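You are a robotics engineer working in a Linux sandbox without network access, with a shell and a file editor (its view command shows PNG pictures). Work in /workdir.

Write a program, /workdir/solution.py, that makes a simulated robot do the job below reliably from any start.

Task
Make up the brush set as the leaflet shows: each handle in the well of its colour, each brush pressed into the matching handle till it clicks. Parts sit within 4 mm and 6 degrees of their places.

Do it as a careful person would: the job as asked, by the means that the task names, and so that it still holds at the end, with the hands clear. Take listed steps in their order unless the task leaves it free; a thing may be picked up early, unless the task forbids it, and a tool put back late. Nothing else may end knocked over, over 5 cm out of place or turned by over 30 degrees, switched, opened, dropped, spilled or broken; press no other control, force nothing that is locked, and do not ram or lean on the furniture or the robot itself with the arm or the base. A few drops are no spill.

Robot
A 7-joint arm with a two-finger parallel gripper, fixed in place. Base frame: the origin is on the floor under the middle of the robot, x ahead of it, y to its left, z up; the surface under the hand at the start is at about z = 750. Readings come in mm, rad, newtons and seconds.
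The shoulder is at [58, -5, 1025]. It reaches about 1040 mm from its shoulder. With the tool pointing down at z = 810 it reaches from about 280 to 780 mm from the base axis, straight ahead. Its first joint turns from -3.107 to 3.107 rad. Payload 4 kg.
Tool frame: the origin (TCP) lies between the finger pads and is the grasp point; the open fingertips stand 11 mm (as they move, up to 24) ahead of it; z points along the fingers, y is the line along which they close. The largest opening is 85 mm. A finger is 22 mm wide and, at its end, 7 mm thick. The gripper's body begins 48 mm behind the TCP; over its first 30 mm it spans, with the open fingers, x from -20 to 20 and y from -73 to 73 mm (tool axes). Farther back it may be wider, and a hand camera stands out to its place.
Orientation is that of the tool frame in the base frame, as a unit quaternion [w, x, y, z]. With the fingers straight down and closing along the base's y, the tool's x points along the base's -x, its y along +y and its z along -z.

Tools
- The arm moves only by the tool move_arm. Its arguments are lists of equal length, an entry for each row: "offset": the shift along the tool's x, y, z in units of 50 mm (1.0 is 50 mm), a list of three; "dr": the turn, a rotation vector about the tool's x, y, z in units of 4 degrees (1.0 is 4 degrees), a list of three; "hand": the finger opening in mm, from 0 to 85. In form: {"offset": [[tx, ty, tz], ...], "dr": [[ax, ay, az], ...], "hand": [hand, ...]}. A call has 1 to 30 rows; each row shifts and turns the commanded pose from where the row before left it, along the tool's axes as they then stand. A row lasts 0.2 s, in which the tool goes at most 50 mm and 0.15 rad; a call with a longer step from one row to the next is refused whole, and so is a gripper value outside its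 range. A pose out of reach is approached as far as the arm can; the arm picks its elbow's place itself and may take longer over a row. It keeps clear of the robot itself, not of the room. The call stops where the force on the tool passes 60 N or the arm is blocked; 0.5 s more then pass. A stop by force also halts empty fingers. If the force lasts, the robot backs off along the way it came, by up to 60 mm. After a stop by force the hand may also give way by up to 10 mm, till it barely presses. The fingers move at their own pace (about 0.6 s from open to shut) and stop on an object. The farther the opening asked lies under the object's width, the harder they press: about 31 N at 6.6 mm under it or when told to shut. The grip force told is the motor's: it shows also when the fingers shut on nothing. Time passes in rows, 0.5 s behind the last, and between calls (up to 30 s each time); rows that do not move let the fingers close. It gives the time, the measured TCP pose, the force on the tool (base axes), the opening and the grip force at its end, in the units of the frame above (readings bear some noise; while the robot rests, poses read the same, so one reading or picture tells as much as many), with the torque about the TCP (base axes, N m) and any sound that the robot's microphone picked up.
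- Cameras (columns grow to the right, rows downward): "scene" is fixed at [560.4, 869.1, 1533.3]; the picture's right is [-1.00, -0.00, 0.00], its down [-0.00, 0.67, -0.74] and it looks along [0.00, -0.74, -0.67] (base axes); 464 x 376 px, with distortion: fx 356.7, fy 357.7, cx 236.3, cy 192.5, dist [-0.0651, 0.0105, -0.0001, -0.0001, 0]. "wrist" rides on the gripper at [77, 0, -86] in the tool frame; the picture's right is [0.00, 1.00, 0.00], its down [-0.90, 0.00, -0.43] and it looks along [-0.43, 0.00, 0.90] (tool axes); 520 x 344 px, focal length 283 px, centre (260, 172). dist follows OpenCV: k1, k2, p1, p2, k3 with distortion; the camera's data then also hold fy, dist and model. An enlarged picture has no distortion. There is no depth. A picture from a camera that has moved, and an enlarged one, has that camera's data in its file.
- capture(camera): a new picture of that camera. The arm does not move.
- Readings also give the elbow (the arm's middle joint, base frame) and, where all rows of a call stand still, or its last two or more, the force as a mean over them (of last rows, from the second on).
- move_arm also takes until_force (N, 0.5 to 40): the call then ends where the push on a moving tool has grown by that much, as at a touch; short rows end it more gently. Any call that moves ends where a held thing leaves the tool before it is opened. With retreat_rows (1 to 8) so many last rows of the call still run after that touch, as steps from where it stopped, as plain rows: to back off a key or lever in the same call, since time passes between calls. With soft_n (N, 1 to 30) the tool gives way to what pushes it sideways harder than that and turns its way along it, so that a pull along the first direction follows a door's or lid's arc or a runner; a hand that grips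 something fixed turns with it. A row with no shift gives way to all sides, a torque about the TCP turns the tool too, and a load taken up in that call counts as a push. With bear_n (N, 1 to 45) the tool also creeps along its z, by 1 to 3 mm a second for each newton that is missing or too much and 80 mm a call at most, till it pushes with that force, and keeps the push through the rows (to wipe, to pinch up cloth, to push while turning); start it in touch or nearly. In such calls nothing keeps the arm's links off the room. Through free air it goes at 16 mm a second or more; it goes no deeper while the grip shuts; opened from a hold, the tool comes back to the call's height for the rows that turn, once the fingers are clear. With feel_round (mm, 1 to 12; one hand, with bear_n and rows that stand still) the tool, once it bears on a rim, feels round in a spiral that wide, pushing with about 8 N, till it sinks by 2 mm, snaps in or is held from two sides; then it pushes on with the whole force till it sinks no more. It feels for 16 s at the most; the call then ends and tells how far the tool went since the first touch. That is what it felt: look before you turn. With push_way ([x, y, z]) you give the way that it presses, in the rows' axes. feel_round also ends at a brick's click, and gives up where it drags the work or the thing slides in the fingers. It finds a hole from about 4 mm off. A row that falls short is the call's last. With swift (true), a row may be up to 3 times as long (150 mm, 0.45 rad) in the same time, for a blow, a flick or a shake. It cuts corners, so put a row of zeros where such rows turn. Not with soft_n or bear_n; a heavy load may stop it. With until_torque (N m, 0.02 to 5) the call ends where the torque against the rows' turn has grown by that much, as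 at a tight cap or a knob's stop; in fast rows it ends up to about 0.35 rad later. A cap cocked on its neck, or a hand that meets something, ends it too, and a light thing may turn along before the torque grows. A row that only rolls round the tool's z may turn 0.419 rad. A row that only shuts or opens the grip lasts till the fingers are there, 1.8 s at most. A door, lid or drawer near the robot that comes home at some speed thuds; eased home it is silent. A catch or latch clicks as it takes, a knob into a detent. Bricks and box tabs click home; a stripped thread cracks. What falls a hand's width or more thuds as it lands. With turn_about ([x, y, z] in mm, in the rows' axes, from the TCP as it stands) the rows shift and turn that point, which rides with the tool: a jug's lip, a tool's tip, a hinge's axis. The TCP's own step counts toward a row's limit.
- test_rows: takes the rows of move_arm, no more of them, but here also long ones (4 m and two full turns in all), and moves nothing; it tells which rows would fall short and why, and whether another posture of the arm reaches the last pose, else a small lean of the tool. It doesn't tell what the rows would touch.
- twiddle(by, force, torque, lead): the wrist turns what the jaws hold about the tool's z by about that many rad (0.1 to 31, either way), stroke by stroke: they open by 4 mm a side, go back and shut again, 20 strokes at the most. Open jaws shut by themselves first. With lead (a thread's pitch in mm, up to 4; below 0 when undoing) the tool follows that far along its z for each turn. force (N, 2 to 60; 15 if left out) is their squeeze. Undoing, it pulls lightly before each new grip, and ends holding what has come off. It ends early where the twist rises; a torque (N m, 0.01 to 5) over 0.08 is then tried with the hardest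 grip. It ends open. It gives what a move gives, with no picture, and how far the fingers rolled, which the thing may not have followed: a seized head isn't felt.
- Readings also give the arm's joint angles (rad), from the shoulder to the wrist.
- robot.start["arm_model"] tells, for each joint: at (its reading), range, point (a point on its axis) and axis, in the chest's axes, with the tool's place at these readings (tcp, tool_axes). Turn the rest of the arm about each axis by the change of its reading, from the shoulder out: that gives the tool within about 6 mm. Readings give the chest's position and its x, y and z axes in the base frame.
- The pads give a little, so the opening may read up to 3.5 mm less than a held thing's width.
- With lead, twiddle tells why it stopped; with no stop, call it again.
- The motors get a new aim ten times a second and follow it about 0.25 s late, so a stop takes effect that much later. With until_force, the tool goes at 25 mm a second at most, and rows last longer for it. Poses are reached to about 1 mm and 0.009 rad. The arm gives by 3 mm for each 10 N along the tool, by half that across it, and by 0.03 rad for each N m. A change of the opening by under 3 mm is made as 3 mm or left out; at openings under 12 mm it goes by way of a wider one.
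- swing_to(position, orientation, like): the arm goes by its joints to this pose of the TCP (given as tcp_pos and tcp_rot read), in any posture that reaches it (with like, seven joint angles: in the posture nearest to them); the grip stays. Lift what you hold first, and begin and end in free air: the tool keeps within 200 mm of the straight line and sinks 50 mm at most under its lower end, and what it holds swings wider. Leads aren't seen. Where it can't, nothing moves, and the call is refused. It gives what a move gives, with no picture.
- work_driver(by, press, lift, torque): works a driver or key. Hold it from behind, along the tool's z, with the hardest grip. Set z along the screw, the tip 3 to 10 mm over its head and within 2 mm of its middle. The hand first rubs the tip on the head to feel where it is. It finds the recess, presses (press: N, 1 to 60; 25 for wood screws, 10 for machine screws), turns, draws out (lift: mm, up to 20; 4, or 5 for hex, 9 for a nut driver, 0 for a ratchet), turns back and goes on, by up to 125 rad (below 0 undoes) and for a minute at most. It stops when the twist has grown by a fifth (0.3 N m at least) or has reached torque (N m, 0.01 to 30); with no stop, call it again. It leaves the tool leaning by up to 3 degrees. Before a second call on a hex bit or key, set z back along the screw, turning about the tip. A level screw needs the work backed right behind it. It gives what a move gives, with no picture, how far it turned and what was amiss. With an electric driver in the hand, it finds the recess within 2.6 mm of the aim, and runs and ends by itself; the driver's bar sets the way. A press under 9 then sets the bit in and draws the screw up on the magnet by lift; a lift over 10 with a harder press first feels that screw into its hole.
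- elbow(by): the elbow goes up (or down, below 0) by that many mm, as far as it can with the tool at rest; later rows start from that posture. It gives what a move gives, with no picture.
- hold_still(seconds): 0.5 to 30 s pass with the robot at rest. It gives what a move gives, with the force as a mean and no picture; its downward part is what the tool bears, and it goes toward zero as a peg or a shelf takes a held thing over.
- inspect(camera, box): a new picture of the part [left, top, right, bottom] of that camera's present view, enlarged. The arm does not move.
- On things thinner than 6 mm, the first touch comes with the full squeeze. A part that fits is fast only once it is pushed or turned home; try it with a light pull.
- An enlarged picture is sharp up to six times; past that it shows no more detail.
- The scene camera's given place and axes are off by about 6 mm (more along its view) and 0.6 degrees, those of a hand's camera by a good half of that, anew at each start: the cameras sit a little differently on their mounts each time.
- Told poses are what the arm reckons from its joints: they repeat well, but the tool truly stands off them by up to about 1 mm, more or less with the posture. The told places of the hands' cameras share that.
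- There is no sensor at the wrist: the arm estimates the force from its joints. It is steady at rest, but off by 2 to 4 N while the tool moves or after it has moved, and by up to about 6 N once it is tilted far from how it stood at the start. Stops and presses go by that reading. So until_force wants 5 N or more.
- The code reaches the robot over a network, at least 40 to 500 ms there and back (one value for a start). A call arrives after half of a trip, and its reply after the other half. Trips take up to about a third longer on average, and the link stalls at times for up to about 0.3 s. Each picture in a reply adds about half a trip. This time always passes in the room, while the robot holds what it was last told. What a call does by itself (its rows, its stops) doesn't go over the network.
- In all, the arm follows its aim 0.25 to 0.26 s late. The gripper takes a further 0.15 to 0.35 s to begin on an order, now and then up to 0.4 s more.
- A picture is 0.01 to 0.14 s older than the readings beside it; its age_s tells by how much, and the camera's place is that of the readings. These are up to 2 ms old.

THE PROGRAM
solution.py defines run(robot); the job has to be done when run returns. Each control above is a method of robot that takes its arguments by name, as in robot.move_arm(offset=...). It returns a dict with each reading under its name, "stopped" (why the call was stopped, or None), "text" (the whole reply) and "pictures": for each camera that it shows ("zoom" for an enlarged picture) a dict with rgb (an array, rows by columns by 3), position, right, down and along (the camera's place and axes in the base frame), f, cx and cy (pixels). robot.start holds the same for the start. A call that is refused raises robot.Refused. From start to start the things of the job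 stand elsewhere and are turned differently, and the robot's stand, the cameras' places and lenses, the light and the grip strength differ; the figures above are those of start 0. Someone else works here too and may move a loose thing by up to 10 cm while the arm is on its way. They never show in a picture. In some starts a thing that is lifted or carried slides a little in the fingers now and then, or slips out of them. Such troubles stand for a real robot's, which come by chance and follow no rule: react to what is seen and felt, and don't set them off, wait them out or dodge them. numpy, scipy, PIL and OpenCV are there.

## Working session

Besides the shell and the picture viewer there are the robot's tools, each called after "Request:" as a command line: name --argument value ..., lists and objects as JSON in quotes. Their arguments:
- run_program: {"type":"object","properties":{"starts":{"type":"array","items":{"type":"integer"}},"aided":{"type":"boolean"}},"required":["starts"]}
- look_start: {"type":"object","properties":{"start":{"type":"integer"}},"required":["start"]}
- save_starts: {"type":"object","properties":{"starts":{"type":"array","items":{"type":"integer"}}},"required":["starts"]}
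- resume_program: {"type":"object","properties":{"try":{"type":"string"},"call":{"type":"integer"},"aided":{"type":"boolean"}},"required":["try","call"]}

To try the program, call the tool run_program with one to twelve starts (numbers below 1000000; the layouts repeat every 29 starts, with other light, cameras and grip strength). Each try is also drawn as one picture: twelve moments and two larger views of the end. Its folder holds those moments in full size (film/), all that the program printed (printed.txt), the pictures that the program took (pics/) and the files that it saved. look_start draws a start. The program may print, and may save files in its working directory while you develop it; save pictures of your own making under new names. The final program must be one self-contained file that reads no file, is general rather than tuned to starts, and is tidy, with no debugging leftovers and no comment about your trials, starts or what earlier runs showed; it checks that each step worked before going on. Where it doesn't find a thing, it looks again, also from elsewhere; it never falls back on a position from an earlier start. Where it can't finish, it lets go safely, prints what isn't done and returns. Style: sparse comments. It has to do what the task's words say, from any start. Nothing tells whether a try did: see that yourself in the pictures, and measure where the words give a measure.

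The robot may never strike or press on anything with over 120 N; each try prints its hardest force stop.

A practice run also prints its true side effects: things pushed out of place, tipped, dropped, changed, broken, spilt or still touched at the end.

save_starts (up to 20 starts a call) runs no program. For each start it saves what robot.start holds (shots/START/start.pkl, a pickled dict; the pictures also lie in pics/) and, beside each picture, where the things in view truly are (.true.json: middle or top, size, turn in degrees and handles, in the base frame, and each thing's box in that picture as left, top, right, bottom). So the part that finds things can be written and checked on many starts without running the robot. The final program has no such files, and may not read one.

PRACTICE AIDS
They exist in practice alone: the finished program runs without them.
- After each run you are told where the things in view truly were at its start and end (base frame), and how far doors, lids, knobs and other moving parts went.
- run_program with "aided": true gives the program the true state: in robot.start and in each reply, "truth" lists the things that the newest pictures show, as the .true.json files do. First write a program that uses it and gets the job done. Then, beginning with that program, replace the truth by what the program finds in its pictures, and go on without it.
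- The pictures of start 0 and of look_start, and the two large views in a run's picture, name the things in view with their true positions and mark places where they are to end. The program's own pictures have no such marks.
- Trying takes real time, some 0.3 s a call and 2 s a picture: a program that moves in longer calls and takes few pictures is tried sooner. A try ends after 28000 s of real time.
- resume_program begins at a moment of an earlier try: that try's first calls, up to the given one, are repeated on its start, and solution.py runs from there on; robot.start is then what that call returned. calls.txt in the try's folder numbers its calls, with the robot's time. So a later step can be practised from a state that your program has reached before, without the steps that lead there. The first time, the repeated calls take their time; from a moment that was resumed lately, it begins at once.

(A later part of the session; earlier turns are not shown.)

```bash
cd /workdir; cat src/30_view.py src/40_find.py
```

```text
class View:
    """A picture with its camera. The mount's error (shift, then turn, in camera axes) is taken out."""

    def __init__(self, picture, mount=np.zeros(6), gain=np.ones(3)):
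        raw = picture["rgb"].astype(np.float32)
        self.rgb = np.where(raw > 250, raw, np.minimum(raw * gain, 255)).astype(np.float32)
        self.told = Pose(np.array(picture["position"], float), Rotation.from_matrix(
            np.column_stack([picture["right"], picture["down"], picture["along"]])).as_matrix())
        self.focal = vec(picture["f"], picture.get("fy", picture["f"]))
        self.centre = vec(picture["cx"], picture["cy"])
        self.dist = picture.get("dist", (0.0, 0.0))
        self.size = vec(*self.rgb.shape[1::-1])
        self.remount(mount)
        hue, saturation, value = cv2.split(cv2.cvtColor(cv2.GaussianBlur(self.rgb, (0, 0), 0.6), cv2.COLOR_RGB2HSV))
        self.tint = np.full(hue.shape, PLAIN, np.uint8)
        self.boxes = []
        strength = saturation * (0.8 + value / 730) - 2 / (value + 1)
        for colour, (hues, least) in enumerate(TINTS):
            mask = (strength > np.interp((hue + 16) % 360 - 16, hues, least, 2, 2)).astype(np.uint8)
            mask = cv2.morphologyEx(mask, cv2.MORPH_CLOSE, np.ones((3, 3))) * (self.tint == PLAIN)
            self.tint[cv2.morphologyEx(mask, cv2.MORPH_OPEN, np.ones((3, 3))) > 0] = colour

    def remount(self, mount):
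        self.camera = Pose(self.told.out(mount[:3]), self.told.rot @ turn(mount[3:]))

    def project(self, points):
        local = self.camera.into(points)
        flat = local[..., :2] / np.maximum(local[..., 2:], 1.0)
        if self.dist[0]:
            square = np.minimum((flat ** 2).sum(-1, keepdims=True), 2.0)
            flat = flat * (1 + self.dist[0] * square + self.dist[1] * square ** 2)
        return self.centre + self.focal * flat

    def scale(self, point):
        """Pixels for each mm at that point."""
        return self.focal[0] / max(self.camera.into(point)[2], 1.0)

    def inside(self, uv, margin=1.0):
        return ((uv > margin) & (uv < self.size - margin)).all(-1)

    def hide(self, points):
        """Marks a convex thing's pixels as telling nothing about the parts."""
        if self.camera.into(points)[..., 2].min() > 3:
            hull = cv2.convexHull(self.project(points).reshape(-1, 2).astype(np.int32))
            cv2.fillConvexPoly(self.tint, hull, HIDDEN)

    def sees(self, points):
        free = self.camera.into(points)[..., 2] > 20
        for box in self.boxes:
            free &= ~box.hides(self.camera.pos, points)
        return free

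    def tints(self, uv):
        col, row = np.moveaxis(np.clip(uv, 0, self.size - 1).astype(int), -1, 0)
        return np.where(self.inside(uv, 0), self.tint[row, col], HIDDEN)

    def sample(self, uv, image=None):
        grid = (uv - 0.5).astype(np.float32)
        grid = grid if grid.ndim == 3 else grid[None]
        values = cv2.remap(self.rgb if image is None else image, grid, None, cv2.INTER_LINEAR)
        return values if uv.ndim == 3 else values[0]

    def strips(self, uv, normals, reach, image=None):
        """The picture along short lines through the points, from inside to outside."""
        steps = np.arange(-np.ceil(reach), np.ceil(reach) + 0.1, 0.5)
        return steps, self.sample(uv[:, None] + normals[:, None] * steps[:, None], image)


def peaks(steps, response):
    """Place and height of each row's maximum, finer than the steps."""
    index = np.clip(response.argmax(1), 1, len(steps) - 2)
    before, top, after = (response[np.arange(len(index)), index + k] for k in (-1, 0, 1))
    fine = np.clip((before - after) / np.minimum(2 * (before - 2 * top + after), -1e-9), -1, 1)
    return steps[index] + fine * (steps[1] - steps[0]), top


def slope(values, sigma=2.0):
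    return ndimage.gaussian_filter1d(values, sigma, axis=1, order=1, mode="nearest")


def stand_pattern(cell):
    x, y = np.meshgrid(np.arange(-33, 33.1, cell), np.arange(-141, 141.1, cell), indexing="ij")
    pattern = np.ones(x.shape + (3,), np.float32)
    for colour, paint in enumerate(PAINT):
        pattern[(abs(x - LABEL_X) < LABEL_HALF[0]) & (abs(y - well_y(colour)) < LABEL_HALF[1])] = paint
        pattern[np.hypot(x - WELL_X, y - well_y(colour)) < WELL_R] = 0.25
    return cv2.GaussianBlur(pattern, (0, 0), 2.0 / cell)


def match_stand(view, centre, yaws, radius, cell):
    """Best match of the stand's top near the centre: score and kit frame."""
    pattern = stand_pattern(cell)
    xs, ys = (np.arange(-(radius // cell) - n // 2, radius // cell + n // 2 + 1) * cell for n in pattern.shape[:2])
    grid = np.stack(np.meshgrid(xs, ys, [STAND_TOP], indexing="ij"), -1)[:, :, 0]
    best = (-1.0, None)
    for yaw in yaws:
        frame = Pose(centre, turn(UP * yaw))
        flat = view.sample(view.project(frame.out(grid)))
        ripple = 3.0 * (np.indices(flat.shape).sum(0) % 2).astype(np.float32)
        _, score, _, (col, row) = cv2.minMaxLoc(cv2.matchTemplate(flat + ripple, pattern, cv2.TM_CCOEFF_NORMED))
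        if score > best[0]:
            middle = vec(xs[row + pattern.shape[0] // 2], ys[col + pattern.shape[1] // 2], 0)
            best = (score, Pose(frame.out(middle), frame.rot))
    return best


def find_stand(view):
    score, kit = match_stand(view, vec(0, 0, TABLE_Z), np.radians(np.arange(0, 360, 5)), 1000, 5.5)
    return match_stand(view, kit.pos, kit.yaw + np.radians(np.arange(-5, 5.1, 1)), 20, 1.5)


def stand_marks(wells=range(6), labels=range(6)):
    """Points on the edges of wells and labels with their outward directions, in the kit frame."""
    angles = np.arange(32) * np.pi / 16
    ring = np.column_stack([np.cos(angles), np.sin(angles), 0 * angles])
    points = [vec(WELL_X, well_y(c), STAND_TOP) + WELL_R * ring for c in wells]
    normals = [ring] * len(points)
    for colour in labels:
        for axis, spread in ((0, np.linspace(-10, 10, 7)), (1, np.linspace(-4, 4, 5))):
            for side in (-1, 1):
                normal = side * np.eye(3)[axis]
                middle = vec(LABEL_X, well_y(colour), STAND_TOP) + normal * LABEL_HALF[axis]
                points.append(middle + spread[:, None] * np.eye(3)[1 - axis])
                normals.append(np.tile(normal, (len(spread), 1)))
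    return np.vstack(points), np.vstack(normals)


def image_normals(view, points, outward, tangents):
    uv = view.project(points)
    along = unit(view.project(points + 0.2 * tangents) - uv)
    normals = along[:, ::-1] * [1, -1]
    return uv, normals * np.sign(((view.project(points + 0.2 * outward) - uv) * normals).sum(1))[:, None]


def mark_edges(view, kit, marks, reach):
    """Where the marks' edges show: kit points, their picture places and picture normals."""
    points, outward = kit.out(marks[0]), marks[1] @ kit.rot.T
    uv, normals = image_normals(view, points, outward, np.cross(outward, UP))
    pixels = max(3.0, reach * view.scale(kit.out(STAND_TOP * UP)))
    steps, strip = view.strips(uv, normals, pixels)
    offset, strength = peaks(steps, slope(strip.min(2)))
    good = view.inside(uv, pixels + 1) & (abs(offset) < pixels - 1)
    if good.any():
        good &= strength > max(2.0, 0.3 * np.percentile(strength[good], 75))
    return marks[0][good], (uv + normals * offset[:, None])[good], normals[good]


def calibrate(views, kit):
    """Fits the hand camera's mount and the kit frame to views of the stand."""
    marks = stand_marks()
    sigma = vec(4, 4, 6, 0.008, 0.008, 0.008, 50, 50, 3, 0.2)

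    def frame(values):
        return Pose(vec(kit.pos[0], kit.pos[1], TABLE_Z) + values[6:9], turn(UP * (kit.yaw + values[9])))

    def errors(values):
        for view, _ in found:
            view.remount(values[:6])
        return np.concatenate([((view.project(frame(values).out(points)) - uv) * normals).sum(1)
                               for view, (points, uv, normals) in found] + [3 * values / sigma])

    matches = [(view, match_stand(view, kit.pos, [kit.yaw], 25, 1.0)) for view in views]
    found = [(view, mark_edges(view, near, marks, 3.5)) for view, (score, near) in matches if score > 0.45]
    if len(found) < 3:
        raise Trouble("the stand shows in too few pictures")
    values = np.zeros(10)
    for _ in range(3):
        values = least_squares(errors, values, loss="soft_l1", f_scale=0.5, x_scale=sigma).x
        found = [(view, mark_edges(view, frame(values), marks, 3.0)) for view, _ in found]
    if np.median(abs(errors(values))) > 1.5:
        raise Trouble("the pictures of the stand don't agree")
    return values[:6], frame(values)


def white_balance(views, kit):
    """Gains that give the board its own colour."""
    board = kit.out(np.mgrid[-180:-60:5, -170:170:5, 12:13].reshape(3, -1).T)
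    pixels = np.vstack([view.sample(view.project(board)) for view in views])
    pixels = pixels[(pixels.max(1) < 245) & (pixels.min(1) > 45)]
    return np.clip(BOARD_PAINT / np.median(pixels / pixels[:, 1:2], 0), 0.85, 1.15) if len(pixels) > 200 else np.ones(3)


def find_carton(views, kit, cell=2.0):
    """The carton beside the board, by the four edges of its top; None if none shows."""
    plane = np.moveaxis(np.mgrid[-600:200:cell, -800:800:cell, CARTON_SIZE[2]:CARTON_SIZE[2] + 1], 0, -1)[:, :, 0]
    rises, count = np.zeros((2, *plane.shape[:2])), 1.0
    for view in views:
        uv = view.project(kit.out(plane))
        seen = ndimage.binary_erosion((view.tints(uv) != HIDDEN) & view.sees(kit.out(plane)), iterations=2)
        rises += seen * np.clip(np.gradient(np.log(view.sample(uv)[..., 0] + 10)), -0.12, 0.12)
        count = count + seen
    rows, cols = (int(size / cell) for size in CARTON_SIZE[:2])
    ends, sides = np.cumsum(rises[0] / count, 1), np.cumsum(rises[1] / count, 0)
    ends, sides = ends[:, cols:] - ends[:, :-cols], sides[rows:] - sides[:-rows]
    edges = np.stack([ends[:-rows], -ends[rows:], sides[:, :-cols], -sides[:, cols:]])
    score = np.sort(edges, 0)[1:3].sum(0) + 0.3 * edges.max(0)
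    corner = plane[np.unravel_index(score.argmax(), score.shape)] * [1, 1, 0]
    return Box(kit, corner, corner + CARTON_SIZE) if score.max() > 4 else None


def mask_fingers(view, tool, opening):
    for finger in finger_sections(opening):
        rims = tool.out(corners(finger))
        for index in range(len(rims) - 2):
            view.hide(rims[index:index + 2])


def outline(view, part, spacing=1.5):
    """Points of the part's contour with their picture normals and the piece that each is on."""
    points, normals, pieces, hulls = [], [], [], []
    for index, rings in enumerate(part.pieces):
        cloud = part.rings(rings)
        uv = view.project(cloud).astype(np.float32)
        if view.camera.into(cloud)[:, 2].min() < 20 or not view.inside(uv, -3000).all():
            return np.zeros((0, 3)), np.zeros((0, 2)), np.zeros(0, int)
        order = cv2.convexHull(uv, returnPoints=False)[:, 0]
        order = np.append(order, order[0])
        sides = np.diff(uv[order], axis=0)
        along = np.append(0, np.cumsum(np.linalg.norm(sides, axis=1)))
        stops = np.arange(0, along[-1], max(2.0, spacing * view.scale(cloud[0]) * (1 if index == 0 else 0.5)))
        points.append(np.column_stack([np.interp(stops, along, cloud[order, k]) for k in range(3)]))
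        outward = unit(sides[:, ::-1] * [1, -1])
        normals.append(outward[np.searchsorted(along, stops, "right") - 1])
        pieces.append(np.full(len(stops), index))
        hulls.append((outward, (outward * uv[order[1:]]).sum(1)))
    points, normals, pieces = np.vstack(points), np.vstack(normals), np.concatenate(pieces)
    uv, free = view.project(points), view.sees(points)
    for index, (outward, limit) in enumerate(hulls):
        free &= (pieces == index) | ((uv @ outward.T - limit).max(1) > 1.0 * view.scale(part.middle))
    return points[free], normals[free], pieces[free]


def part_edges(view, part, reach):
    """Contour points, where their edges show in the picture, the normals there, and weights."""
    points, normals, pieces = outline(view, part)
    uv, scale = view.project(points), view.scale(part.middle)
    seen = view.inside(uv, 3)
    points, normals, pieces, uv = points[seen], normals[seen], pieces[seen], uv[seen]
    if not len(points):
        return points, uv, normals, np.zeros(0)
    pixels = reach * scale + 2.5
    steps, colours = view.strips(uv, normals, pixels)
    tints = view.tints(uv[:, None] + normals[:, None] * steps[:, None])
    soft = (pieces == 0) & part.brush
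    own = (tints == part.colour).astype(np.float32)
    response = np.where(soft[:, None], -slope(own, 2 + 1.5 * scale) * (2 + 1.5 * scale), -slope(own, 3) * 3) * 2.5
    if reach <= 1.0:
        change = np.linalg.norm(slope(np.sqrt(colours), 2), axis=2)
        response = np.where(soft[:, None], response, change * (ndimage.maximum_filter1d(response, 9) + 0.3) * 4)
    offset, strength = peaks(steps, response * np.exp(-0.5 * (steps / pixels) ** 2))
    beyond = view.tints(uv + normals * (offset[:, None] + 2.5))
    good = (strength > 0.35) & (abs(offset) < pixels - 1) & ((beyond == PLAIN) | (beyond == part.colour))
    weights = np.where(soft, 0.4, 1.0) / (0.15 * scale + 0.5)
    return points[good], (uv + normals * offset[:, None])[good], normals[good], weights[good]


def fit_part(part, views, reaches=(6, 3, 1.5, 1), prior=None, doubt=(20.0, 20.0, 0.5)):
    """Fits the part's contour to the views. The prior's doubt: across and along its axis in mm, and in rad."""
    prior = prior or part
    frame = np.vstack([across(prior.axis), prior.axis])
    sigma = np.concatenate([np.ones(2) * doubt[0], [doubt[1]], np.ones(2) * doubt[2]])
    pivot = prior.at(np.mean(prior.body))

    def motion(values):
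        rot = turn(values[3:] @ frame[:2])
        return Pose(pivot + values[:3] @ frame - rot @ pivot, rot)

    def errors(values):
        pose = motion(values)
        return np.concatenate([((view.project(pose.out(points)) - uv) * normals).sum(1) * weights
                               for view, points, uv, normals, weights in found])

    values = np.append(frame @ (part.at(np.mean(part.body)) - pivot), frame[:2] @ np.cross(prior.axis, part.axis))
    for reach in reaches:
        pose = motion(values)
        edges = [(view, *part_edges(view, prior.out(pose), reach)) for view in views]
        found = [(view, pose.into(points), *rest) for view, points, *rest in edges]
        for _ in range(3):
            now = errors(values)
            slopes = np.column_stack([errors(values + step) - now for step in np.eye(5) * 1e-4]) * 1e4
            trust = 0.1 / (1 + (now / (1.5 * reach)) ** 2)
            values = values - np.linalg.solve((slopes.T * trust) @ slopes + np.diag(sigma ** -2),
                                              (slopes.T * trust) @ now + values / sigma ** 2)
    return prior.out(motion(values))


def fit_resting(part, views, reaches):
    """As fit_part, but a handle that stands or lies on a flat top does so exactly."""
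    part = fit_part(part, views, reaches)
    floors = np.max([box.top_at(part.at([5, 35, 65])) for box in views[0].boxes], 0)
    height = part.middle[2] - floors[1]
    if part.brush or np.ptp(floors) > 1 and abs(part.axis[2]) < 0.96:
        return part
    if abs(part.axis[2]) > 0.96 and (15 if floors[1] > TABLE_Z + 20 else 0) < height < 55:
        axis, rest = UP * np.sign(part.axis[2]), HANDLE_LENGTH / 2
    elif abs(part.axis[2]) < 0.2 and abs(height - HANDLE_R) < 3:
        axis, rest = unit(part.axis * [1, 1, 0]), HANDLE_R
    else:
        return part
    foot = part.middle + (rest - height) * UP - axis * HANDLE_LENGTH / 2
    doubt = (20.0, 0.1, 0.003) if axis[2] else ((20.0, 0.3), 20.0, (0.01, 0.5))
    return fit_part(replace(part, foot=foot, axis=axis), views, reaches, doubt=doubt)


def agreement(part, views, least=0.4):
    """From 0 to 1: how well the contour has the part's colour inside and none outside. NaN if it is hidden."""
    hits, counts, whole = np.zeros(3), np.zeros(3), np.ones(3)
    for view in views:
        points, normals, pieces = outline(view, part)
        uv, scale = view.project(points), view.scale(part.middle)
        depth = np.where((pieces == 0) & part.brush, 3.0, 1.5)[:, None] * scale + 0.5
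        inner, deep, outer = (view.tints(uv + normals * depth * k) for k in (-1, -1.8, 1))
        inner = np.where(deep == part.colour, deep, inner)
        known = ((inner == PLAIN) | (inner == part.colour)) & (outer != HIDDEN)
        hits += np.bincount(pieces, known & (inner == part.colour) & (outer != part.colour), 3)
        counts += np.bincount(pieces, np.where(known, 1, 0.15 * (inner < PLAIN)), 3)
        whole = np.maximum(whole, np.bincount(pieces, minlength=3) * known.any())
    if counts[0] < least * max(whole[0], 25):
        return np.nan
    shares = vec(min(counts[0] / whole[0], 0.4) / 0.4 * 0.75 + 0.01, 0.25 * part.brush, 0)
    return hits / (counts + 0.1 * whole) @ shares / shares.sum()


def snugness(part, view):
    """From 0 to 1: how much of the contour near the part's foot lies right on edges of the picture."""
    points, uv, normals, _ = part_edges(view, part, 1)
    misses = ((view.project(points) - uv) * normals).sum(1) / view.scale(part.at(15))
    near = [(some - part.foot) @ part.axis < 30 for some in (points, outline(view, part)[0])]
    return np.exp(-0.5 * (misses[near[0]] / 0.25) ** 2).sum() / (near[1].sum() + 1)


def right_way_round(handle, views):
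    """The grooves are on the socket's half; without a clear sight of them, the upper end is the socket."""
    places, angles = np.arange(13, 57, 0.25), np.radians(np.arange(-60, 61, 10))[:, None, None]
    ripple = np.zeros(2)
    for view in views:
        side = unit(np.cross(handle.axis, view.camera.pos - handle.middle))
        skin = handle.at(places) + HANDLE_R * (np.cos(angles) * np.cross(side, handle.axis) + np.sin(angles) * side)
        uv = view.project(skin)
        if np.linalg.norm(uv[6, -1] - uv[6, 0]) > 60:
            shade = np.log(view.sample(uv).sum(-1) + 30)
            change = np.clip(np.diff(shade, axis=1), -0.03, 0.03) * (view.tints(uv) == handle.colour)[:, 1:]
            wave = change * np.exp(2j * np.pi * places[1:] / GROOVE_PITCH)
            ripple += [abs(half.sum(1)).mean() for half in (wave[:, :80], wave[:, -80:])]
    turned = ripple[0] > ripple[1] if ripple.max() > 1.2 * ripple.min() + 0.1 else handle.axis[2] < -0.2
    return replace(handle, foot=handle.at(HANDLE_LENGTH), axis=-handle.axis) if turned else handle


def colour_clouds(views, cells, colours):
    """For each colour, the lumps of cells that show in that colour in nearly all views."""
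    points = cells.reshape(-1, 3).astype(np.float32)
    votes = np.zeros((8, len(points)), np.uint8)
    for view in views:
        tints = view.tints(view.project(points))
        shown = np.flatnonzero(tints != HIDDEN)
        shown = shown[view.sees(points[shown])]
        votes[tints[shown], shown] += 1
    for colour in colours:
        solid = (votes[colour] >= 2) & (votes[colour] >= 2.5 * votes[PLAIN])
        lumps, count = ndimage.label(solid.reshape(cells.shape[:3]), np.ones((3, 3, 3)))
        weights = np.where(solid, votes[colour].astype(float) ** 2, 0)
        sizes = np.bincount(lumps.ravel(), weights, count + 1)
        for lump in np.argsort(-sizes)[:5]:
            inside = lumps.ravel() == lump
            if lump and inside.sum() > 12:
                yield colour, points[inside].astype(float), weights[inside]


def first_guess(model, cloud, weights, views, scatter):
    """Searches for the resting pose, with the body's middle in the cloud, that covers most of the part's colour."""
    random = np.random.default_rng(0)
    low, high = model.body
    ring = 0.6 * model.radius * np.array([[1, 0], [0, 1], [-1, 0], [0, -1]])
    probes = [(place, *offset, 1) for place in np.linspace(low + 4, high - 4, 4) for offset in ring]
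    probes += [(np.mean(COLLAR, 0)[0], 0, 0, 5)] if model.brush else []
    probes = np.array(probes) - [(low + high) / 2, 0, 0, 0]
    value = np.zeros(8)
    value[[model.colour, PLAIN]] = 1, -1
    centres = cloud[random.choice(len(cloud), 3000, p=weights / weights.sum())]
    axes = 0.1 * UP + scatter * random.normal(size=(3000, 3))
    for spread in (3.0, 2.0, 1.0, 0.0):
        axes = unit(axes)
        side = unit(np.cross(axes, [0.1, 0.2, 1.0]))
        points = centres[:, None] + probes[:, :3] @ np.stack([axes, side, np.cross(axes, side)], 1)
        score = sum(value[view.tints(view.project(points))] for view in views) @ probes[:, 3]
        feet = centres - axes * (low + high) / 2
        lowest = np.minimum(feet[:, 2], feet[:, 2] + axes[:, 2] * model.length) - TABLE_Z
        resting = (lowest > -4) & (lowest < 85) & (axes[:, 2] > -0.6)
        best = np.argsort(-np.where(resting, score, -1e6))[:60].repeat(12)
        centres = centres[best] + spread * random.normal(size=(len(best), 3))
        axes = axes[best] + 0.03 * spread * random.normal(size=(len(best), 3))
    return replace(model, foot=feet[best[0]], axis=axes[0])


def find_parts(views, cells, wanted):
    """The wanted handles and brushes that show among the cells, by key."""
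    candidates = []
    for colour, cloud, weights in colour_clouds(views, cells, {colour for _, colour in wanted}):
        centre = np.average(cloud, 0, weights)
        if any(score > 0.8 and part.colour == colour and part.distance(centre) < 15 for score, part in candidates):
            continue
        near = [view for view in views if view.sees(centre + 10 * UP) and view.inside(view.project(centre), -20)]
        for brush in (False, True) if near else ():
            for scatter in (0.003, vec(2, 2, 0.2), 1.0):
                guess = first_guess(Part(brush, colour, centre, UP), cloud, weights, near, scatter)
                part = fit_resting(guess, near, (6, 3, 2))
                candidates.append((np.nan_to_num(agreement(part, near)), part))
    found = {}
    for score, part in sorted(candidates, key=lambda entry: -entry[0]):
        taken = any(other.distance(part.at(np.mean(part.body))) < 14 for other in found.values())
        if score > 0.45 and part.key not in found and not taken:
            found[part.key] = part if part.brush else right_way_round(part, [])
    return {key: part for key, part in found.items() if key in wanted}
```

```bash
cd /workdir; cat src/50_plan.py
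```

```text
class Terrain:
    """Height maps in the kit frame of all that the hand has to keep clear of, one for each margin."""

    MARGINS = (1.5, 3.0, 5.0, 8.0, 12.0)
    ORIGIN, SHAPE = vec(-720, -760), (900, 1520)

    def __init__(self, kit, boxes, parts):
        self.kit = kit
        blocks = [(kit.into(box.lid), 0.0) for box in boxes + [Box(kit, *BACKDROP)]]
        blocks += [(kit.into(part.rings(slab, 16)), 0.6) for part in parts for slab in part.slabs]
        self.maps = [self.draw(blocks, margin) for margin in self.MARGINS]

    def draw(self, blocks, margin):
        heights = np.zeros(self.SHAPE, np.float32)
        tops = [points[:, 2].max() + rise * margin for points, rise in blocks]
        for index in np.argsort(tops):
            hull = cv2.convexHull((blocks[index][0][:, :2] - self.ORIGIN)[:, ::-1].round().astype(np.int32))
            cv2.fillConvexPoly(heights, hull, tops[index])
            cv2.polylines(heights, [hull], True, tops[index], int(2 * margin))
        return heights

    def gaps(self, points, level=-1):
        """The height of each point over what is under it."""
        local = self.kit.into(points)
        row, col = (np.clip(local[..., k] - self.ORIGIN[k] + 0.5, 0, self.SHAPE[k] - 1).astype(int) for k in (0, 1))
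        return local[..., 2] - self.maps[level][row, col]

    def margins(self, places, rots, skin):
        """For each pose of the hand, the widest margin that it keeps; 0 for none."""
        kept, alive = np.zeros(len(places)), np.arange(len(places))
        points = places[:, None] + skin @ rots.transpose(0, 2, 1)
        for level, margin in enumerate(self.MARGINS):
            alive = alive[self.gaps(points[alive], level).min(1, initial=99) > min(margin - 1.5, 1.5)]
            kept[alive] = margin
        return kept


@dataclass
class Plan:
    merit: float
    held: Part
    pose: Pose
    opening: float
    target: Part


def seat(kit, brush, colour):
    """The part as it is to end."""
    height = WELL_FLOOR + (HANDLE_LENGTH - PLUG_LENGTH if brush else 0)
    return Part(brush, colour, kit.out([WELL_X, well_y(colour), height]), UP)


def grip_merit(held):
    """How well the pads have a part that lies so in the tool frame; None if not at all."""
    x, _, z = held.at(np.arange(held.length)).T
    if ((z < held.radius * abs(held.axis[0]) - 40) & (abs(x) < 24 + held.radius)).any():
        return None
    x, _, z = held.at(np.arange(*held.body)).T
    tip = finger_tip(2 * held.radius)
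    inset = np.min([11 - abs(x), tip - z, z - tip + 37], 0)
    chord = (inset > 1).sum()
    return min(chord, 26) / 8 + min(inset.max(), 8) / 3 if inset.max() >= 3 and chord >= 7 else None


def holds(part, angles, best_angle):
    """Ways to have the part in the hand, best first. At angles from 0 to 90 its foot is on the camera's side."""
    places = (100, 90, 80, 70) if part.brush else (57, 50, 43, 35, 24, 13)
    ways = []
    for angle, place, depth in product(angles, places, (5, 11, 16, 19, 20.5, 22, 23.5, 25)):
        axis = vec(-np.sin(np.radians(angle)), 0, -np.cos(np.radians(angle)))
        held = replace(part, foot=depth * UP - place * axis, axis=axis)
        merit = grip_merit(held)
        if merit:
            ways.append((merit - abs(abs(angle) - best_angle) / 20 - abs(place - places[0]) / 60, held))
    return sorted(ways, key=lambda way: -way[0])


def stances(held, part, opening, terrain, arm, like=None):
    """Poses of the hand that have the held part where the part is, with their merits, best first."""
    side = unit(vec(0, 1, 0) - held.axis[1] * held.axis)
    own = np.array([np.cross(side, held.axis), side, held.axis])
    rolls = np.radians(np.arange(0, 360, 5))
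    sides = np.column_stack([np.cos(rolls), np.sin(rolls)]) @ across(part.axis)
    rots = np.stack([np.cross(sides, part.axis), sides, 0 * sides + part.axis], -1) @ own
    places = part.foot - rots @ held.foot
    slack = np.minimum(arm.slack(places, rots), arm.slack(places + 90 * UP, rots))
    usable = (slack > 10) & (slack < 475) & (rots[:, 2, 2] < -0.33) & (abs(rots[:, 2, 1]) < 0.6)
    places, rots, slack = places[usable], rots[usable], slack[usable]
    margins = terrain.margins(places, rots, hand_skin(opening, 2 * part.radius))
    merits = np.interp(margins, terrain.MARGINS, (-6, -3, -1.3, -0.4, 0)) - 2 * abs(rots[:, 2, 1])
    merits -= np.interp(slack, (10, 40, 90, 400, 475), (2.5, 0.5, 0, 0, 2.5))
    if like is not None:
        merits -= 0.1 * np.linalg.norm(rots - like, axis=(1, 2))
    return [(merits[i], Pose(places[i], rots[i])) for i in np.argsort(-merits) if margins[i]]


def release_opening(part):
    return 2 * part.radius + 10


def plans(part, ways, targets, terrain, arm):
    """Plans to take the part to one of the targets, best first."""
    found = []
    for merit, held in ways:
        if found and merit < max(plan.merit for plan in found) - 0.2:
            break
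        picks = [(worth - penalty, pose, 2 * part.radius + extra) for extra, penalty in ((16, 0), (9, 1.5))
                 for worth, pose in stances(held, part, 2 * part.radius + extra, terrain, arm, arm.aim.rot)]
        for target in targets if picks else ():
            places = stances(held, target, release_opening(part), terrain, arm)
            if places:
                found += [Plan(merit + places[0][0] + worth, held, pose, opening, target) for worth, pose, opening in picks]
                break
    return sorted(found, key=lambda plan: -plan.merit)


def parking_spots(part, upright, terrain, arm):
    """The part at free, flat spots near the robot, lying with its foot away from it or upright; roomiest first."""
    spots = []
    room = np.mgrid[-50:51:6, -50:51:6, 0:1].reshape(3, -1).T
    for x, y in product(range(-400, -80, 20), range(-300, 301, 20)):
        middle = terrain.kit.out([x, y, 0])
        outward = (middle - arm.shoulder) * [1, 1, 0]
        axis = UP if upright else -unit(outward)
        ground = middle + np.outer([-0.5, 0, 0.5], axis * [1, 1, 0]) * part.length
        gaps = terrain.gaps(ground[:, None] + room, 0)
        uneven = abs(gaps - gaps[1, len(room) // 2]) > 1
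        clear = np.min(np.broadcast_to(np.linalg.norm(room, axis=1), uneven.shape)[uneven], initial=70)
        floor = middle - gaps[1, len(room) // 2] * UP
        if floor[2] < TABLE_Z + BOARD_TOP + 5 and clear > part.radius + 10:
            foot = floor if upright else floor + part.radius * UP - axis * part.length / 2
            spots.append((clear - abs(np.linalg.norm(outward) - 520) / 8, replace(part, foot=foot, axis=axis)))
    return [spot for _, spot in sorted(spots, key=lambda entry: -entry[0])[:12:3]]
```

```bash
cd /workdir; cat src/60_job.py
```

```text
class Job:
    ORDER = [(brush, colour) for brush in (False, True) for colour in range(6)]
    TRIES = 7

    def __init__(self, robot):
        self.robot = robot
        self.arm = Arm(robot)
        camera = View(robot.start["pictures"]["wrist"]).camera
        self.eye = Pose(self.arm.pose.into(camera.pos), self.arm.pose.rot.T @ camera.rot)
        self.mount, self.gain = np.zeros(6), np.ones(3)
        self.kit, self.boxes = None, []
        self.parts, self.seated, self.held = {}, set(), None
        self.tries, self.doubts = Counter(), Counter()

    # Looking

    def view(self, picture):
        view = View(picture, self.mount, self.gain)
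        view.boxes = self.boxes
        mask_fingers(view, self.arm.pose, self.arm.opening)
        if self.boxes:
            view.hide(self.kit.out([[LABEL_X + x, y, STAND_TOP] for x in (-12, 12) for y in (-134, 134)]))
        dbg_picture(self, picture)
        return view

    def look(self):
        return self.view(self.robot.capture(camera="wrist")["pictures"]["wrist"])

    def zoom(self, wide, points, margin=10.0):
        """An enlarged picture of the points and what is round them."""
        uv = np.clip(wide.project(points), 0, wide.size)
        extent = (np.ptp(uv, axis=0) + 2 * margin * wide.scale(points.mean(0))) / wide.size
        half = np.clip(extent.max(), 1 / 6, 1) * wide.size / 2
        middle = np.clip((uv.min(0) + uv.max(0)) / 2, half, wide.size - half)
        box = np.round([*(middle - half), *(middle + half)]).astype(int).tolist()
        return self.view(self.robot.inspect(camera="wrist", box=box)["pictures"]["zoom"])

    def facing(self, target, rot, distance):
        """The pose from which the camera has the target a little above its picture's middle."""
        ray = rot @ self.eye.rot @ unit(vec(0, -0.12, 1))
        return Pose(target - distance * ray - rot @ self.eye.pos, rot)

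    def overhead(self, x, y, yaw=0.0):
        """A pose high over that place of the kit, leaning outward as far as the reach asks."""
        place = self.kit.out([x, y, 240])
        bearing = heading(place - self.arm.shoulder)
        rots = [aimed(bearing, lean) @ turn(UP * (bearing - self.kit.yaw - yaw + 0.15)) for lean in np.arange(0, 0.7, 0.08)]
        return Pose(place, next((rot for rot in rots if self.arm.slack(place, rot) > 30), rots[-1]))

    def views_from(self, poses):
        views = []
        for pose in poses:
            if self.travel(pose):
                views.append(self.look())
        return views

    def find_kit(self):
        for _ in range(3):
            score, self.kit = find_stand(View(self.robot.capture(camera="scene")["pictures"]["scene"]))
            if score > 0.6:
                break
            self.arm.shift(60 * UP - 100 * unit(self.arm.aim.pos * [1, 1, 0]))
        else:
            raise Trouble("the stand is nowhere in sight")
        self.go_home()
        rots = [aimed(self.kit.yaw, np.radians(lean)) @ turn(UP * np.radians(yaw))
                for lean, yaw in ((35, 170), (25, 105), (25, 50), (32, 8), (8, 8))]
        views = self.views_from(self.facing(self.kit.out(STAND_TOP * UP), rot, 280) for rot in rots)
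        self.mount, self.kit = calibrate(views, self.kit)
        self.gain = white_balance(views, self.kit)
        self.boxes = [Box(self.kit, *box) for box in (BOARD, *RACKS, STAND)]
        dbg("kit", self.kit.pos.round(1), self.mount.round(3), self.gain.round(2))

    def survey(self):
        """Finds all loose parts; for those that don't show, it looks again from other sides."""
        self.parts = {key: self.parts[key] for key in self.seated}
        wanted = [key for key in self.ORDER if key not in self.seated]
        cells = self.kit.out(np.moveaxis(np.mgrid[-520:115:5, -560:480:5, 4:135:5], 0, -1))
        views, found = [], {}
        for stations in SURVEYS:
            views += self.views_from(self.overhead(*station) for station in stations)
            if len(self.boxes) == 4 and (carton := find_carton(views, self.kit)):
                self.boxes.append(carton)
            for view, part in product(views, self.parts.values()):
                view.hide(part.rings([(0, part.radius), (part.length, part.radius)], grow=3))
            found = find_parts(views, cells, wanted)
            if len(found) == len(wanted):
                break
        self.parts.update(found)
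        dbg("survey", len(views), [(p.name, self.kit.into(p.foot).round().tolist(), p.axis.round(1).tolist()) for p in found.values()])

    # Moving

    def terrain(self, *without):
        parts = [part for key, part in self.parts.items() if key not in without]
        return Terrain(self.kit, self.boxes, parts)

    def skin(self):
        hand = hand_skin(round(self.arm.opening), round(max(self.arm.hand, self.arm.opening)))
        return np.vstack([hand, self.held.skin]) if self.held else hand

    def route(self, goal, winding, terrain, room):
        """Straight up, over all that is in the way with so much room, and straight down to the goal."""
        poses = [self.arm.aim] + between(self.arm.aim, goal, winding, 40.0, arc=True)
        skin = self.skin()
        heights = np.array([pose.pos[2] + max(0, room - terrain.gaps(pose.out(skin)).min()) for pose in poses])
        heights = ndimage.maximum_filter1d(heights, 3)
        heights = np.minimum(np.maximum.accumulate(heights), np.maximum.accumulate(heights[::-1])[::-1])
        over = [pose.at_height(height) for pose, height in zip(poses, heights)]
        stops = [self.arm.aim, over[0], *over, over[-1], goal]
        return [pose for start, end in zip(stops, stops[1:]) for pose in between(start, end, step=45.0)]

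    def travel(self, goal, then=()):
        """Goes to the goal, if the arm can, and could go on from there through the further poses."""
        terrain = self.terrain()
        for room, winding in product((25, 12) if self.held else (12,), self.arm.windings(goal)):
            path = self.route(goal, winding, terrain, room)
            if self.arm.can_follow(path + list(then)):
                if not self.arm.follow(path):
                    raise Trouble("stopped on the way: " + self.arm.stopped)
                return True
        dbg("no way", goal.pos.round(), self.arm.slack(goal.pos, goal.rot))
        return False

    def go_home(self):
        """High over the near side of the board, in a posture that has room to all sides."""
        bearing = heading(self.kit.out([-100, 0, 0]) - self.arm.shoulder)
        home = Pose(self.arm.shoulder + turn(UP * bearing) @ vec(400, 0, 55), aimed(bearing - 1, 0))
        if self.arm.aim.pos[2] < home.pos[2] - 60:
            self.travel(home) or self.travel(Pose(home.pos, self.arm.aim.rot)) or self.arm.shift(120 * UP)
        self.arm.swing(home, [float(bearing), 0.2, 0.0, 1.5, 0.0, 1.4, np.pi - 1])

    def reach_any(self, options):
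        """Goes to the first goal that the arm can get to, if need be by way of the home posture; gives its index."""
        for attempt in range(2):
            for index, (goal, *then) in enumerate(options):
                if self.travel(goal, then):
                    return index
            if options and not attempt:
                self.go_home()
        raise Trouble("no way to get there")

    def above(self, pose, least):
        """The pose raised until the hand is clear of everything, and at least so far."""
        gap = self.terrain().gaps(pose.out(self.skin())).min()
        return pose.moved(UP * max(least, 12 - gap))

    # Taking

    def sight_room(self, held):
        """How far under its foot the camera still sees, up to the height at which the hand hovers."""
        rays = self.eye.into(held.at(-np.arange(HOVER + 1)))
        return (rays[:, 1] / rays[:, 2] > -0.53).sum() - 1

    def direct_plans(self, part, *without):
        ways = [way for way in holds(part, range(10, 71, 10), 30) if self.sight_room(way[1]) >= 10]
        return plans(part, ways, [seat(self.kit, *part.key)], self.terrain(part.key, *without), self.arm)

    def parking_plans(self, part, *without):
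        terrain = self.terrain(part.key, *without)
        upright = not part.brush and part.axis[2] > 0.95
        angles = (15, 30, 45) if upright else [sign * angle for angle in range(45, 136, 15) for sign in (1, -1)]
        ways = holds(part, angles, 30 if upright else 90)
        return plans(part, ways, parking_spots(part, upright, terrain, self.arm), terrain, self.arm)

    def blockers(self, part):
        """The loose neighbours that keep the hand from the part, those first that do so alone."""
        near = [key for key, other in self.parts.items() if key != part.key and key not in self.seated
                and other.distance(part.middle) < 160]
        near.sort(key=lambda key: self.parts[key].distance(part.middle))
        if not self.parking_plans(part, *near):
            return []
        return sorted(near[:5], key=lambda key: not self.parking_plans(part, key))

    def examine(self, part, options):
        """Measures the part from beside and from above one of the poses that would take it."""
        self.arm.grip(85.0)
        routes = []
        for plan in options[:8]:
            over = self.above(plan.pose, 70)
            sides = [self.above(over.moved(side * plan.pose.rot[:, 1]), 0) for side in (-70, 70)]
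            side = max(sides, key=lambda pose: min(self.arm.slack(pose.pos, pose.rot), 30) - pose.pos[2] / 3
                       - np.linalg.norm(pose.pos - self.arm.aim.pos) / 20)
            routes.append((side, over, plan.pose))
        over = routes[self.reach_any(routes)][1]
        wides = [self.look()]
        zooms = [self.zoom(wides[0], part.skin)]
        self.travel(over)
        wides.append(self.look())
        zooms.append(self.zoom(wides[1], part.skin))
        part = fit_resting(fit_part(part, wides, (12, 8, 4)), zooms, (4, 2, 1, 1))
        score = agreement(part, zooms)
        dbg("examine", part.name, score, part.gap(self.parts[part.key]), dbg_truth(self, part))
        if not score > 0.5:
            raise Trouble(f"the {part.name} is not where it was")
        self.parts[part.key] = part if part.brush else right_way_round(part, zooms)
        self.check_neighbours(wides)

    def check_neighbours(self, views):
        for key, part in self.parts.items():
            if key not in self.seated and agreement(part, views) < 0.15 and self.doubts[key] < 2:
                self.parts[key] = fit_resting(fit_part(part, views, (15, 10, 6)), views, (4, 2, 1))
                dbg("neighbour", part.name, part.gap(self.parts[key]), agreement(self.parts[key], views), dbg_truth(self, self.parts[key]))
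                if not agreement(self.parts[key], views) > 0.65:
                    self.doubts[key] += 1
                    self.parts[key] = part
                    raise Trouble(f"the {part.name} has moved")

    def take(self, key, planner):
        """Picks the part up by the planner's best plan; gives the plan, or None if there is none."""
        options = planner(self.parts[key])
        for _ in range(3):
            if not options:
                return None
            self.examine(self.parts[key], options)
            options = planner(self.parts[key])
            near = [plan for plan in options if np.linalg.norm(plan.pose.rot - self.arm.aim.rot) < 0.6
                    and plan.merit > options[0].merit - 1.5]
            options = near or options
            if near:
                break
        if not options:
            return None
        part = self.parts[key]
        self.arm.grip(options[0].opening)
        options = [plan for plan in options if plan.opening == self.arm.hand][:8]
        plan = options[self.reach_any([(self.above(plan.pose, 25), plan.pose) for plan in options])]
        dbg("plan", part.name, round(plan.merit, 1), plan.held.foot.round(), plan.held.axis.round(2), plan.opening)
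        self.arm.home_in(plan.pose.at_height(self.arm.aim.pos[2]))
        self.arm.shift(UP * (plan.pose.pos[2] - self.arm.pose.pos[2]), 5.0, until_force=8)
        if self.arm.pose.pos[2] > plan.pose.pos[2] + 3:
            raise Trouble(f"the hand met something beside the {part.name}")
        self.arm.grip(0.0)
        if not -5 < self.arm.opening - 2 * part.radius < 3:
            raise Trouble(f"the fingers missed the {part.name}")
        held = part.into(self.arm.pose)
        axis = unit(held.axis * [1, 0, 1])
        self.held = replace(held, foot=held.middle * [1, 0, 1] - axis * held.length / 2, axis=axis)
        del self.parts[key]
        if not self.arm.shift(20 * UP, 5.0, until_force=15):
            raise Trouble(f"the {part.name} did not come away")
        return plan

    # Putting down

    def held_view(self, wide, points, margin):
        """An enlarged view for the held part, without its glossy top, the ragged sides of bristles, or its twin."""
        view, part = self.zoom(wide, points, margin), self.held.out(self.arm.pose)
        view.tint[(view.tint < PLAIN) & (view.tint != part.colour)] = PLAIN
        view.hide(part.rings([(part.length - 8, part.radius), (part.length + 15, part.radius)]))
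        for side in (-1, 1) if part.brush else ():
            strip = part.rings([(BRISTLES[0] - 5, 0.4 * part.radius), (part.length, 0.4 * part.radius)])
            view.hide(strip + side * part.radius * self.arm.pose.rot[:, 1])
        if part.brush and (False, part.colour) in self.seated:
            view.hide(seat(self.kit, False, part.colour).rings(HANDLE_RINGS, grow=1.5))
        return view

    def measure_held(self, wide):
        """Measures the part in the fingers anew; it may have slid or swung."""
        part = self.held.out(self.arm.pose)
        views = [self.held_view(wide, part.skin, 25)]
        guesses = [self.held.slid(slide, swing).out(self.arm.pose)
                   for slide, swing in product(range(-24, 25, 3), np.arange(-0.6, 0.61, 0.06))]
        guesses.sort(key=lambda guess: guess.gap(part) / 300 - agreement(guess, views, 0))
        views.append(self.held_view(wide, guesses[0].rings([(0, 10), (30, 10)]), 4))
        fits = [fit_part(guess, views, reaches, part, (4.0, 10.0, 0.2))
                for guess in guesses[:5] for reaches in ((1, 1, 1), (3, 1.5, 1, 1))]
        fitted = max(fits, key=lambda fit: snugness(fit, views[1]) - fit.gap(part) / 200)
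        unmoved = fit_part(fitted, views, (1, 1, 1), part, (1.5, 1.5, 0.04))
        dbg("held", round(agreement(fitted, views, 0), 2), (fitted.into(self.arm.pose).foot - self.held.foot).round(1), round(snugness(fitted, views[1]), 2), round(snugness(unmoved, views[1]), 2), dbg_truth(self, fitted))
        if unmoved.gap(part) < 4 and snugness(unmoved, views[1]) > snugness(fitted, views[1]) - 0.1:
            fitted = unmoved
        if agreement(fitted, views, 0) < 0.2:
            raise Trouble(f"the {part.name} does not show in the hand")
        self.held = fitted.into(self.arm.pose)

    def measure_mouth(self, wide):
        """The middle of the opening that the held part is to enter."""
        handle = seat(self.kit, False, self.held.colour)
        if not self.held.brush:
            return handle.at(STAND_TOP - WELL_FLOOR)
        close = self.zoom(wide, handle.rings([(HANDLE_LENGTH, 15)]), 12)
        handle = fit_part(handle, [close], (3, 1.5, 1, 1), doubt=(0.8, 1.3, 0.01))
        dbg("socket", (handle.at(70) - seat(self.kit, *handle.key).at(70)).round(1), agreement(handle, [close], 0), dbg_truth(self, handle))
        if agreement(handle, [wide]) < 0.1:
            self.seated.discard(handle.key)
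            raise Trouble(f"the {handle.name} is not in its well")
        return handle.at(HANDLE_LENGTH)

    def lined_up(self, point):
        """The pose, as near as can be to the present one, that has the held part upright with its foot at the point."""
        rot = turn(np.cross(self.arm.aim.rot @ self.held.axis, UP)) @ self.arm.aim.rot
        return Pose(point - rot @ self.held.foot, rot)

    def carry(self, target, lift):
        """Takes the held part to so far above the target, the last bit by feel. False if it touches something."""
        options = stances(self.held, target, release_opening(target), self.terrain(), self.arm, self.arm.aim.rot)
        routes = [(pose.moved((lift + 20) * UP), pose) for _, pose in options[:8]]
        self.arm.home_in(routes[self.reach_any(routes)][0], 2.0)
        return self.arm.shift(-20 * UP, 5.0, until_force=7)

    def foot_height(self):
        return self.arm.pose.out(self.held.foot)[2]

    def hover(self, target, depth):
        """Brings the held part over its place and measures it there; gives the picture."""
        for _ in range(3):
            planned = self.held
            if not self.carry(target, depth + max(self.sight_room(planned), 8)):
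                self.arm.shift(15 * UP)
            self.expect_held()
            wide = self.look()
            self.measure_held(wide)
            if self.held.gap(planned) < 6:
                break
        return wide

    def enter(self, mouth, depth):
        """Lowers the held part into the opening by feel. False, and clear again, if it lands on the rim."""
        self.arm.home_in(Pose(mouth + 5 * UP - self.arm.pose.rot @ self.held.foot, self.arm.aim.rot))
        dbg("aligned", (self.arm.pose.out(self.held.foot) - mouth).round(1), (self.arm.pose.rot @ self.held.axis).round(3))
        self.arm.shift(UP * (mouth[2] - depth - 0.5 - self.foot_height()), 3.0, until_force=7)
        dbg("pushed", round(mouth[2] - self.foot_height(), 1), self.arm.force, bool(self.arm.stopped))
        self.expect_held()
        if mouth[2] - self.foot_height() > 0.55 * depth:
            return True
        self.arm.shift(UP * (mouth[2] + 7 - self.foot_height()))
        return False

    def press(self):
        """Presses the brush on, harder each time, until it clicks."""
        start = self.foot_height()
        for force in PRESSES:
            if not self.arm.clicked and self.foot_height() > start - 10:
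                self.arm.shift(-(force + 4) * UP, 2.0, until_force=force)
                dbg("press", round(start - self.foot_height(), 1), self.arm.force, self.arm.clicked, force)
                if not self.arm.clicked:
                    self.expect_held()
        return self.arm.clicked

    def insert(self):
        target = seat(self.kit, *self.held.key)
        depth = PLUG_LENGTH if target.brush else STAND_TOP - WELL_FLOOR
        self.arm.clicked = False
        for nudges in NUDGES:
            mouth = self.measure_mouth(self.hover(target, depth))
            ahead = unit(self.arm.aim.rot[:, 2] * [1, 1, 0])
            self.arm.line(self.lined_up(mouth + 6 * UP), 8.0)
            entered = any(self.enter(mouth + far * ahead + side * np.cross(UP, ahead), depth) for far, side in nudges)
            if entered and (not target.brush or self.press()):
                return
        raise Trouble(f"the {target.name} would not go in")

    def expect_held(self):
        if self.arm.opening < 2 * self.held.radius - 5:
            raise Trouble(f"the {self.held.name} slipped out")

    def let_go(self, part):
        """Opens the fingers round the part that now rests as given, and rises clear of it."""
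        self.arm.line(self.arm.aim.at_height(max(self.arm.aim.pos[2], self.arm.pose.pos[2])))
        self.arm.grip(release_opening(part))
        self.parts[part.key], self.held = part, None
        self.arm.line(self.above(self.arm.aim, 25), 10.0)

    def in_place(self, key, wide):
        """False if the part is seen not to stand in its place."""
        wanted = seat(self.kit, *key)
        views = [self.zoom(wide, wanted.skin)]
        part = fit_part(wanted, views, (6, 3, 1.5, 1), doubt=(0.7, 2.0, 0.05))
        score = agreement(part, views)
        dbg("confirm", wanted.name, score, (part.foot - wanted.foot).round(1), part.axis.round(3), dbg_truth(self, part))
        return np.isnan(score) or score > 0.35 and abs(part.foot[2] - wanted.foot[2]) < 5

    def set_down(self, spot):
        if self.carry(spot, 0):
            self.arm.shift(-10 * UP, 2.0, until_force=6)
        self.let_go(spot)

    # The job

    def advance(self, key):
        """Brings the part to its place, or else lays it or a neighbour where it can be taken better."""
        name = Part(*key, UP, UP).name
        if key not in self.parts:
            raise Trouble(f"the {name} is not in sight")
        if plan := self.take(key, self.direct_plans):
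            self.insert()
            self.let_go(plan.target)
            if not (self.arm.clicked or self.in_place(key, self.look())):
                raise Trouble(f"the {name} is not in its place")
            return self.seated.add(key)
        if plan := self.take(key, self.parking_plans):
            return self.set_down(plan.target)
        for blocker in self.blockers(self.parts[key]):
            if plan := self.take(blocker, self.parking_plans):
                return self.set_down(plan.target)
        raise Trouble(f"no way to take the {name}")

    def free_hand(self):
        """Sets down what is held, on a free spot or else right below, and rises with open fingers."""
        if self.held and self.arm.opening > 2 * self.held.radius - 5:
            upright = not self.held.brush and self.held.axis[2] < -0.6
            for spot in parking_spots(self.held, upright, self.terrain(), self.arm):
                with suppress(Trouble):
                    if self.held:
                        self.expect_held()
                        self.set_down(spot)
        if self.held and self.arm.opening > 2 * self.held.radius - 5:
            self.arm.shift(UP * (TABLE_Z - self.arm.aim.pos[2]), 10.0, until_force=7)
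        self.held = None
        self.arm.grip(min(85.0, self.arm.opening + 12))
        self.arm.line(self.above(self.arm.aim, 40), 15.0)
        self.arm.grip(85.0)

    def next_key(self):
        return next((key for key in self.ORDER if key not in self.seated and self.tries[key] < self.TRIES
                     and (not key[0] or (False, key[1]) in self.seated)), None)

    def assemble(self):
        self.survey()
        settled = True
        while key := self.next_key():
            self.tries[key] += 1
            try:
                if not settled:
                    self.free_hand()
                    self.survey()
                settled = True
                self.advance(key)
            except (Trouble, self.robot.Refused) as trouble:
                print("Looking again:", trouble)
                dbg("TROUBLE", trouble)
                settled = False

    def review(self):
        """The parts that show in their places when the stand is seen from the front."""
        self.arm.grip(85.0)
        rots = [aimed(self.kit.yaw, np.radians(lean)) @ turn(UP * 0.15) for lean in (25, 35, 15)]
        self.reach_any([[self.facing(self.kit.out([WELL_X, 0, 100]), rot, 330)] for rot in rots])
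        wide = self.look()
        tops = [key for key in sorted(self.seated) if key[0] or (True, key[1]) not in self.seated]
        return self.seated - {key for key in tops if not self.in_place(key, wide)}

    def work(self):
        self.find_kit()
        try:
            self.assemble()
        finally:
            self.free_hand()
        self.seated = self.review()
        self.go_home()


def run(robot):
    job = Job(robot)
    try:
        job.work()
    except (Trouble, robot.Refused) as trouble:
        print("Giving up:", trouble)
    dbg_end(job)
    undone = [Part(*key, UP, UP).name for key in job.ORDER if key not in job.seated]
    print("Not in place: " + ", ".join(undone) if undone else "The brush set is made up.")
```

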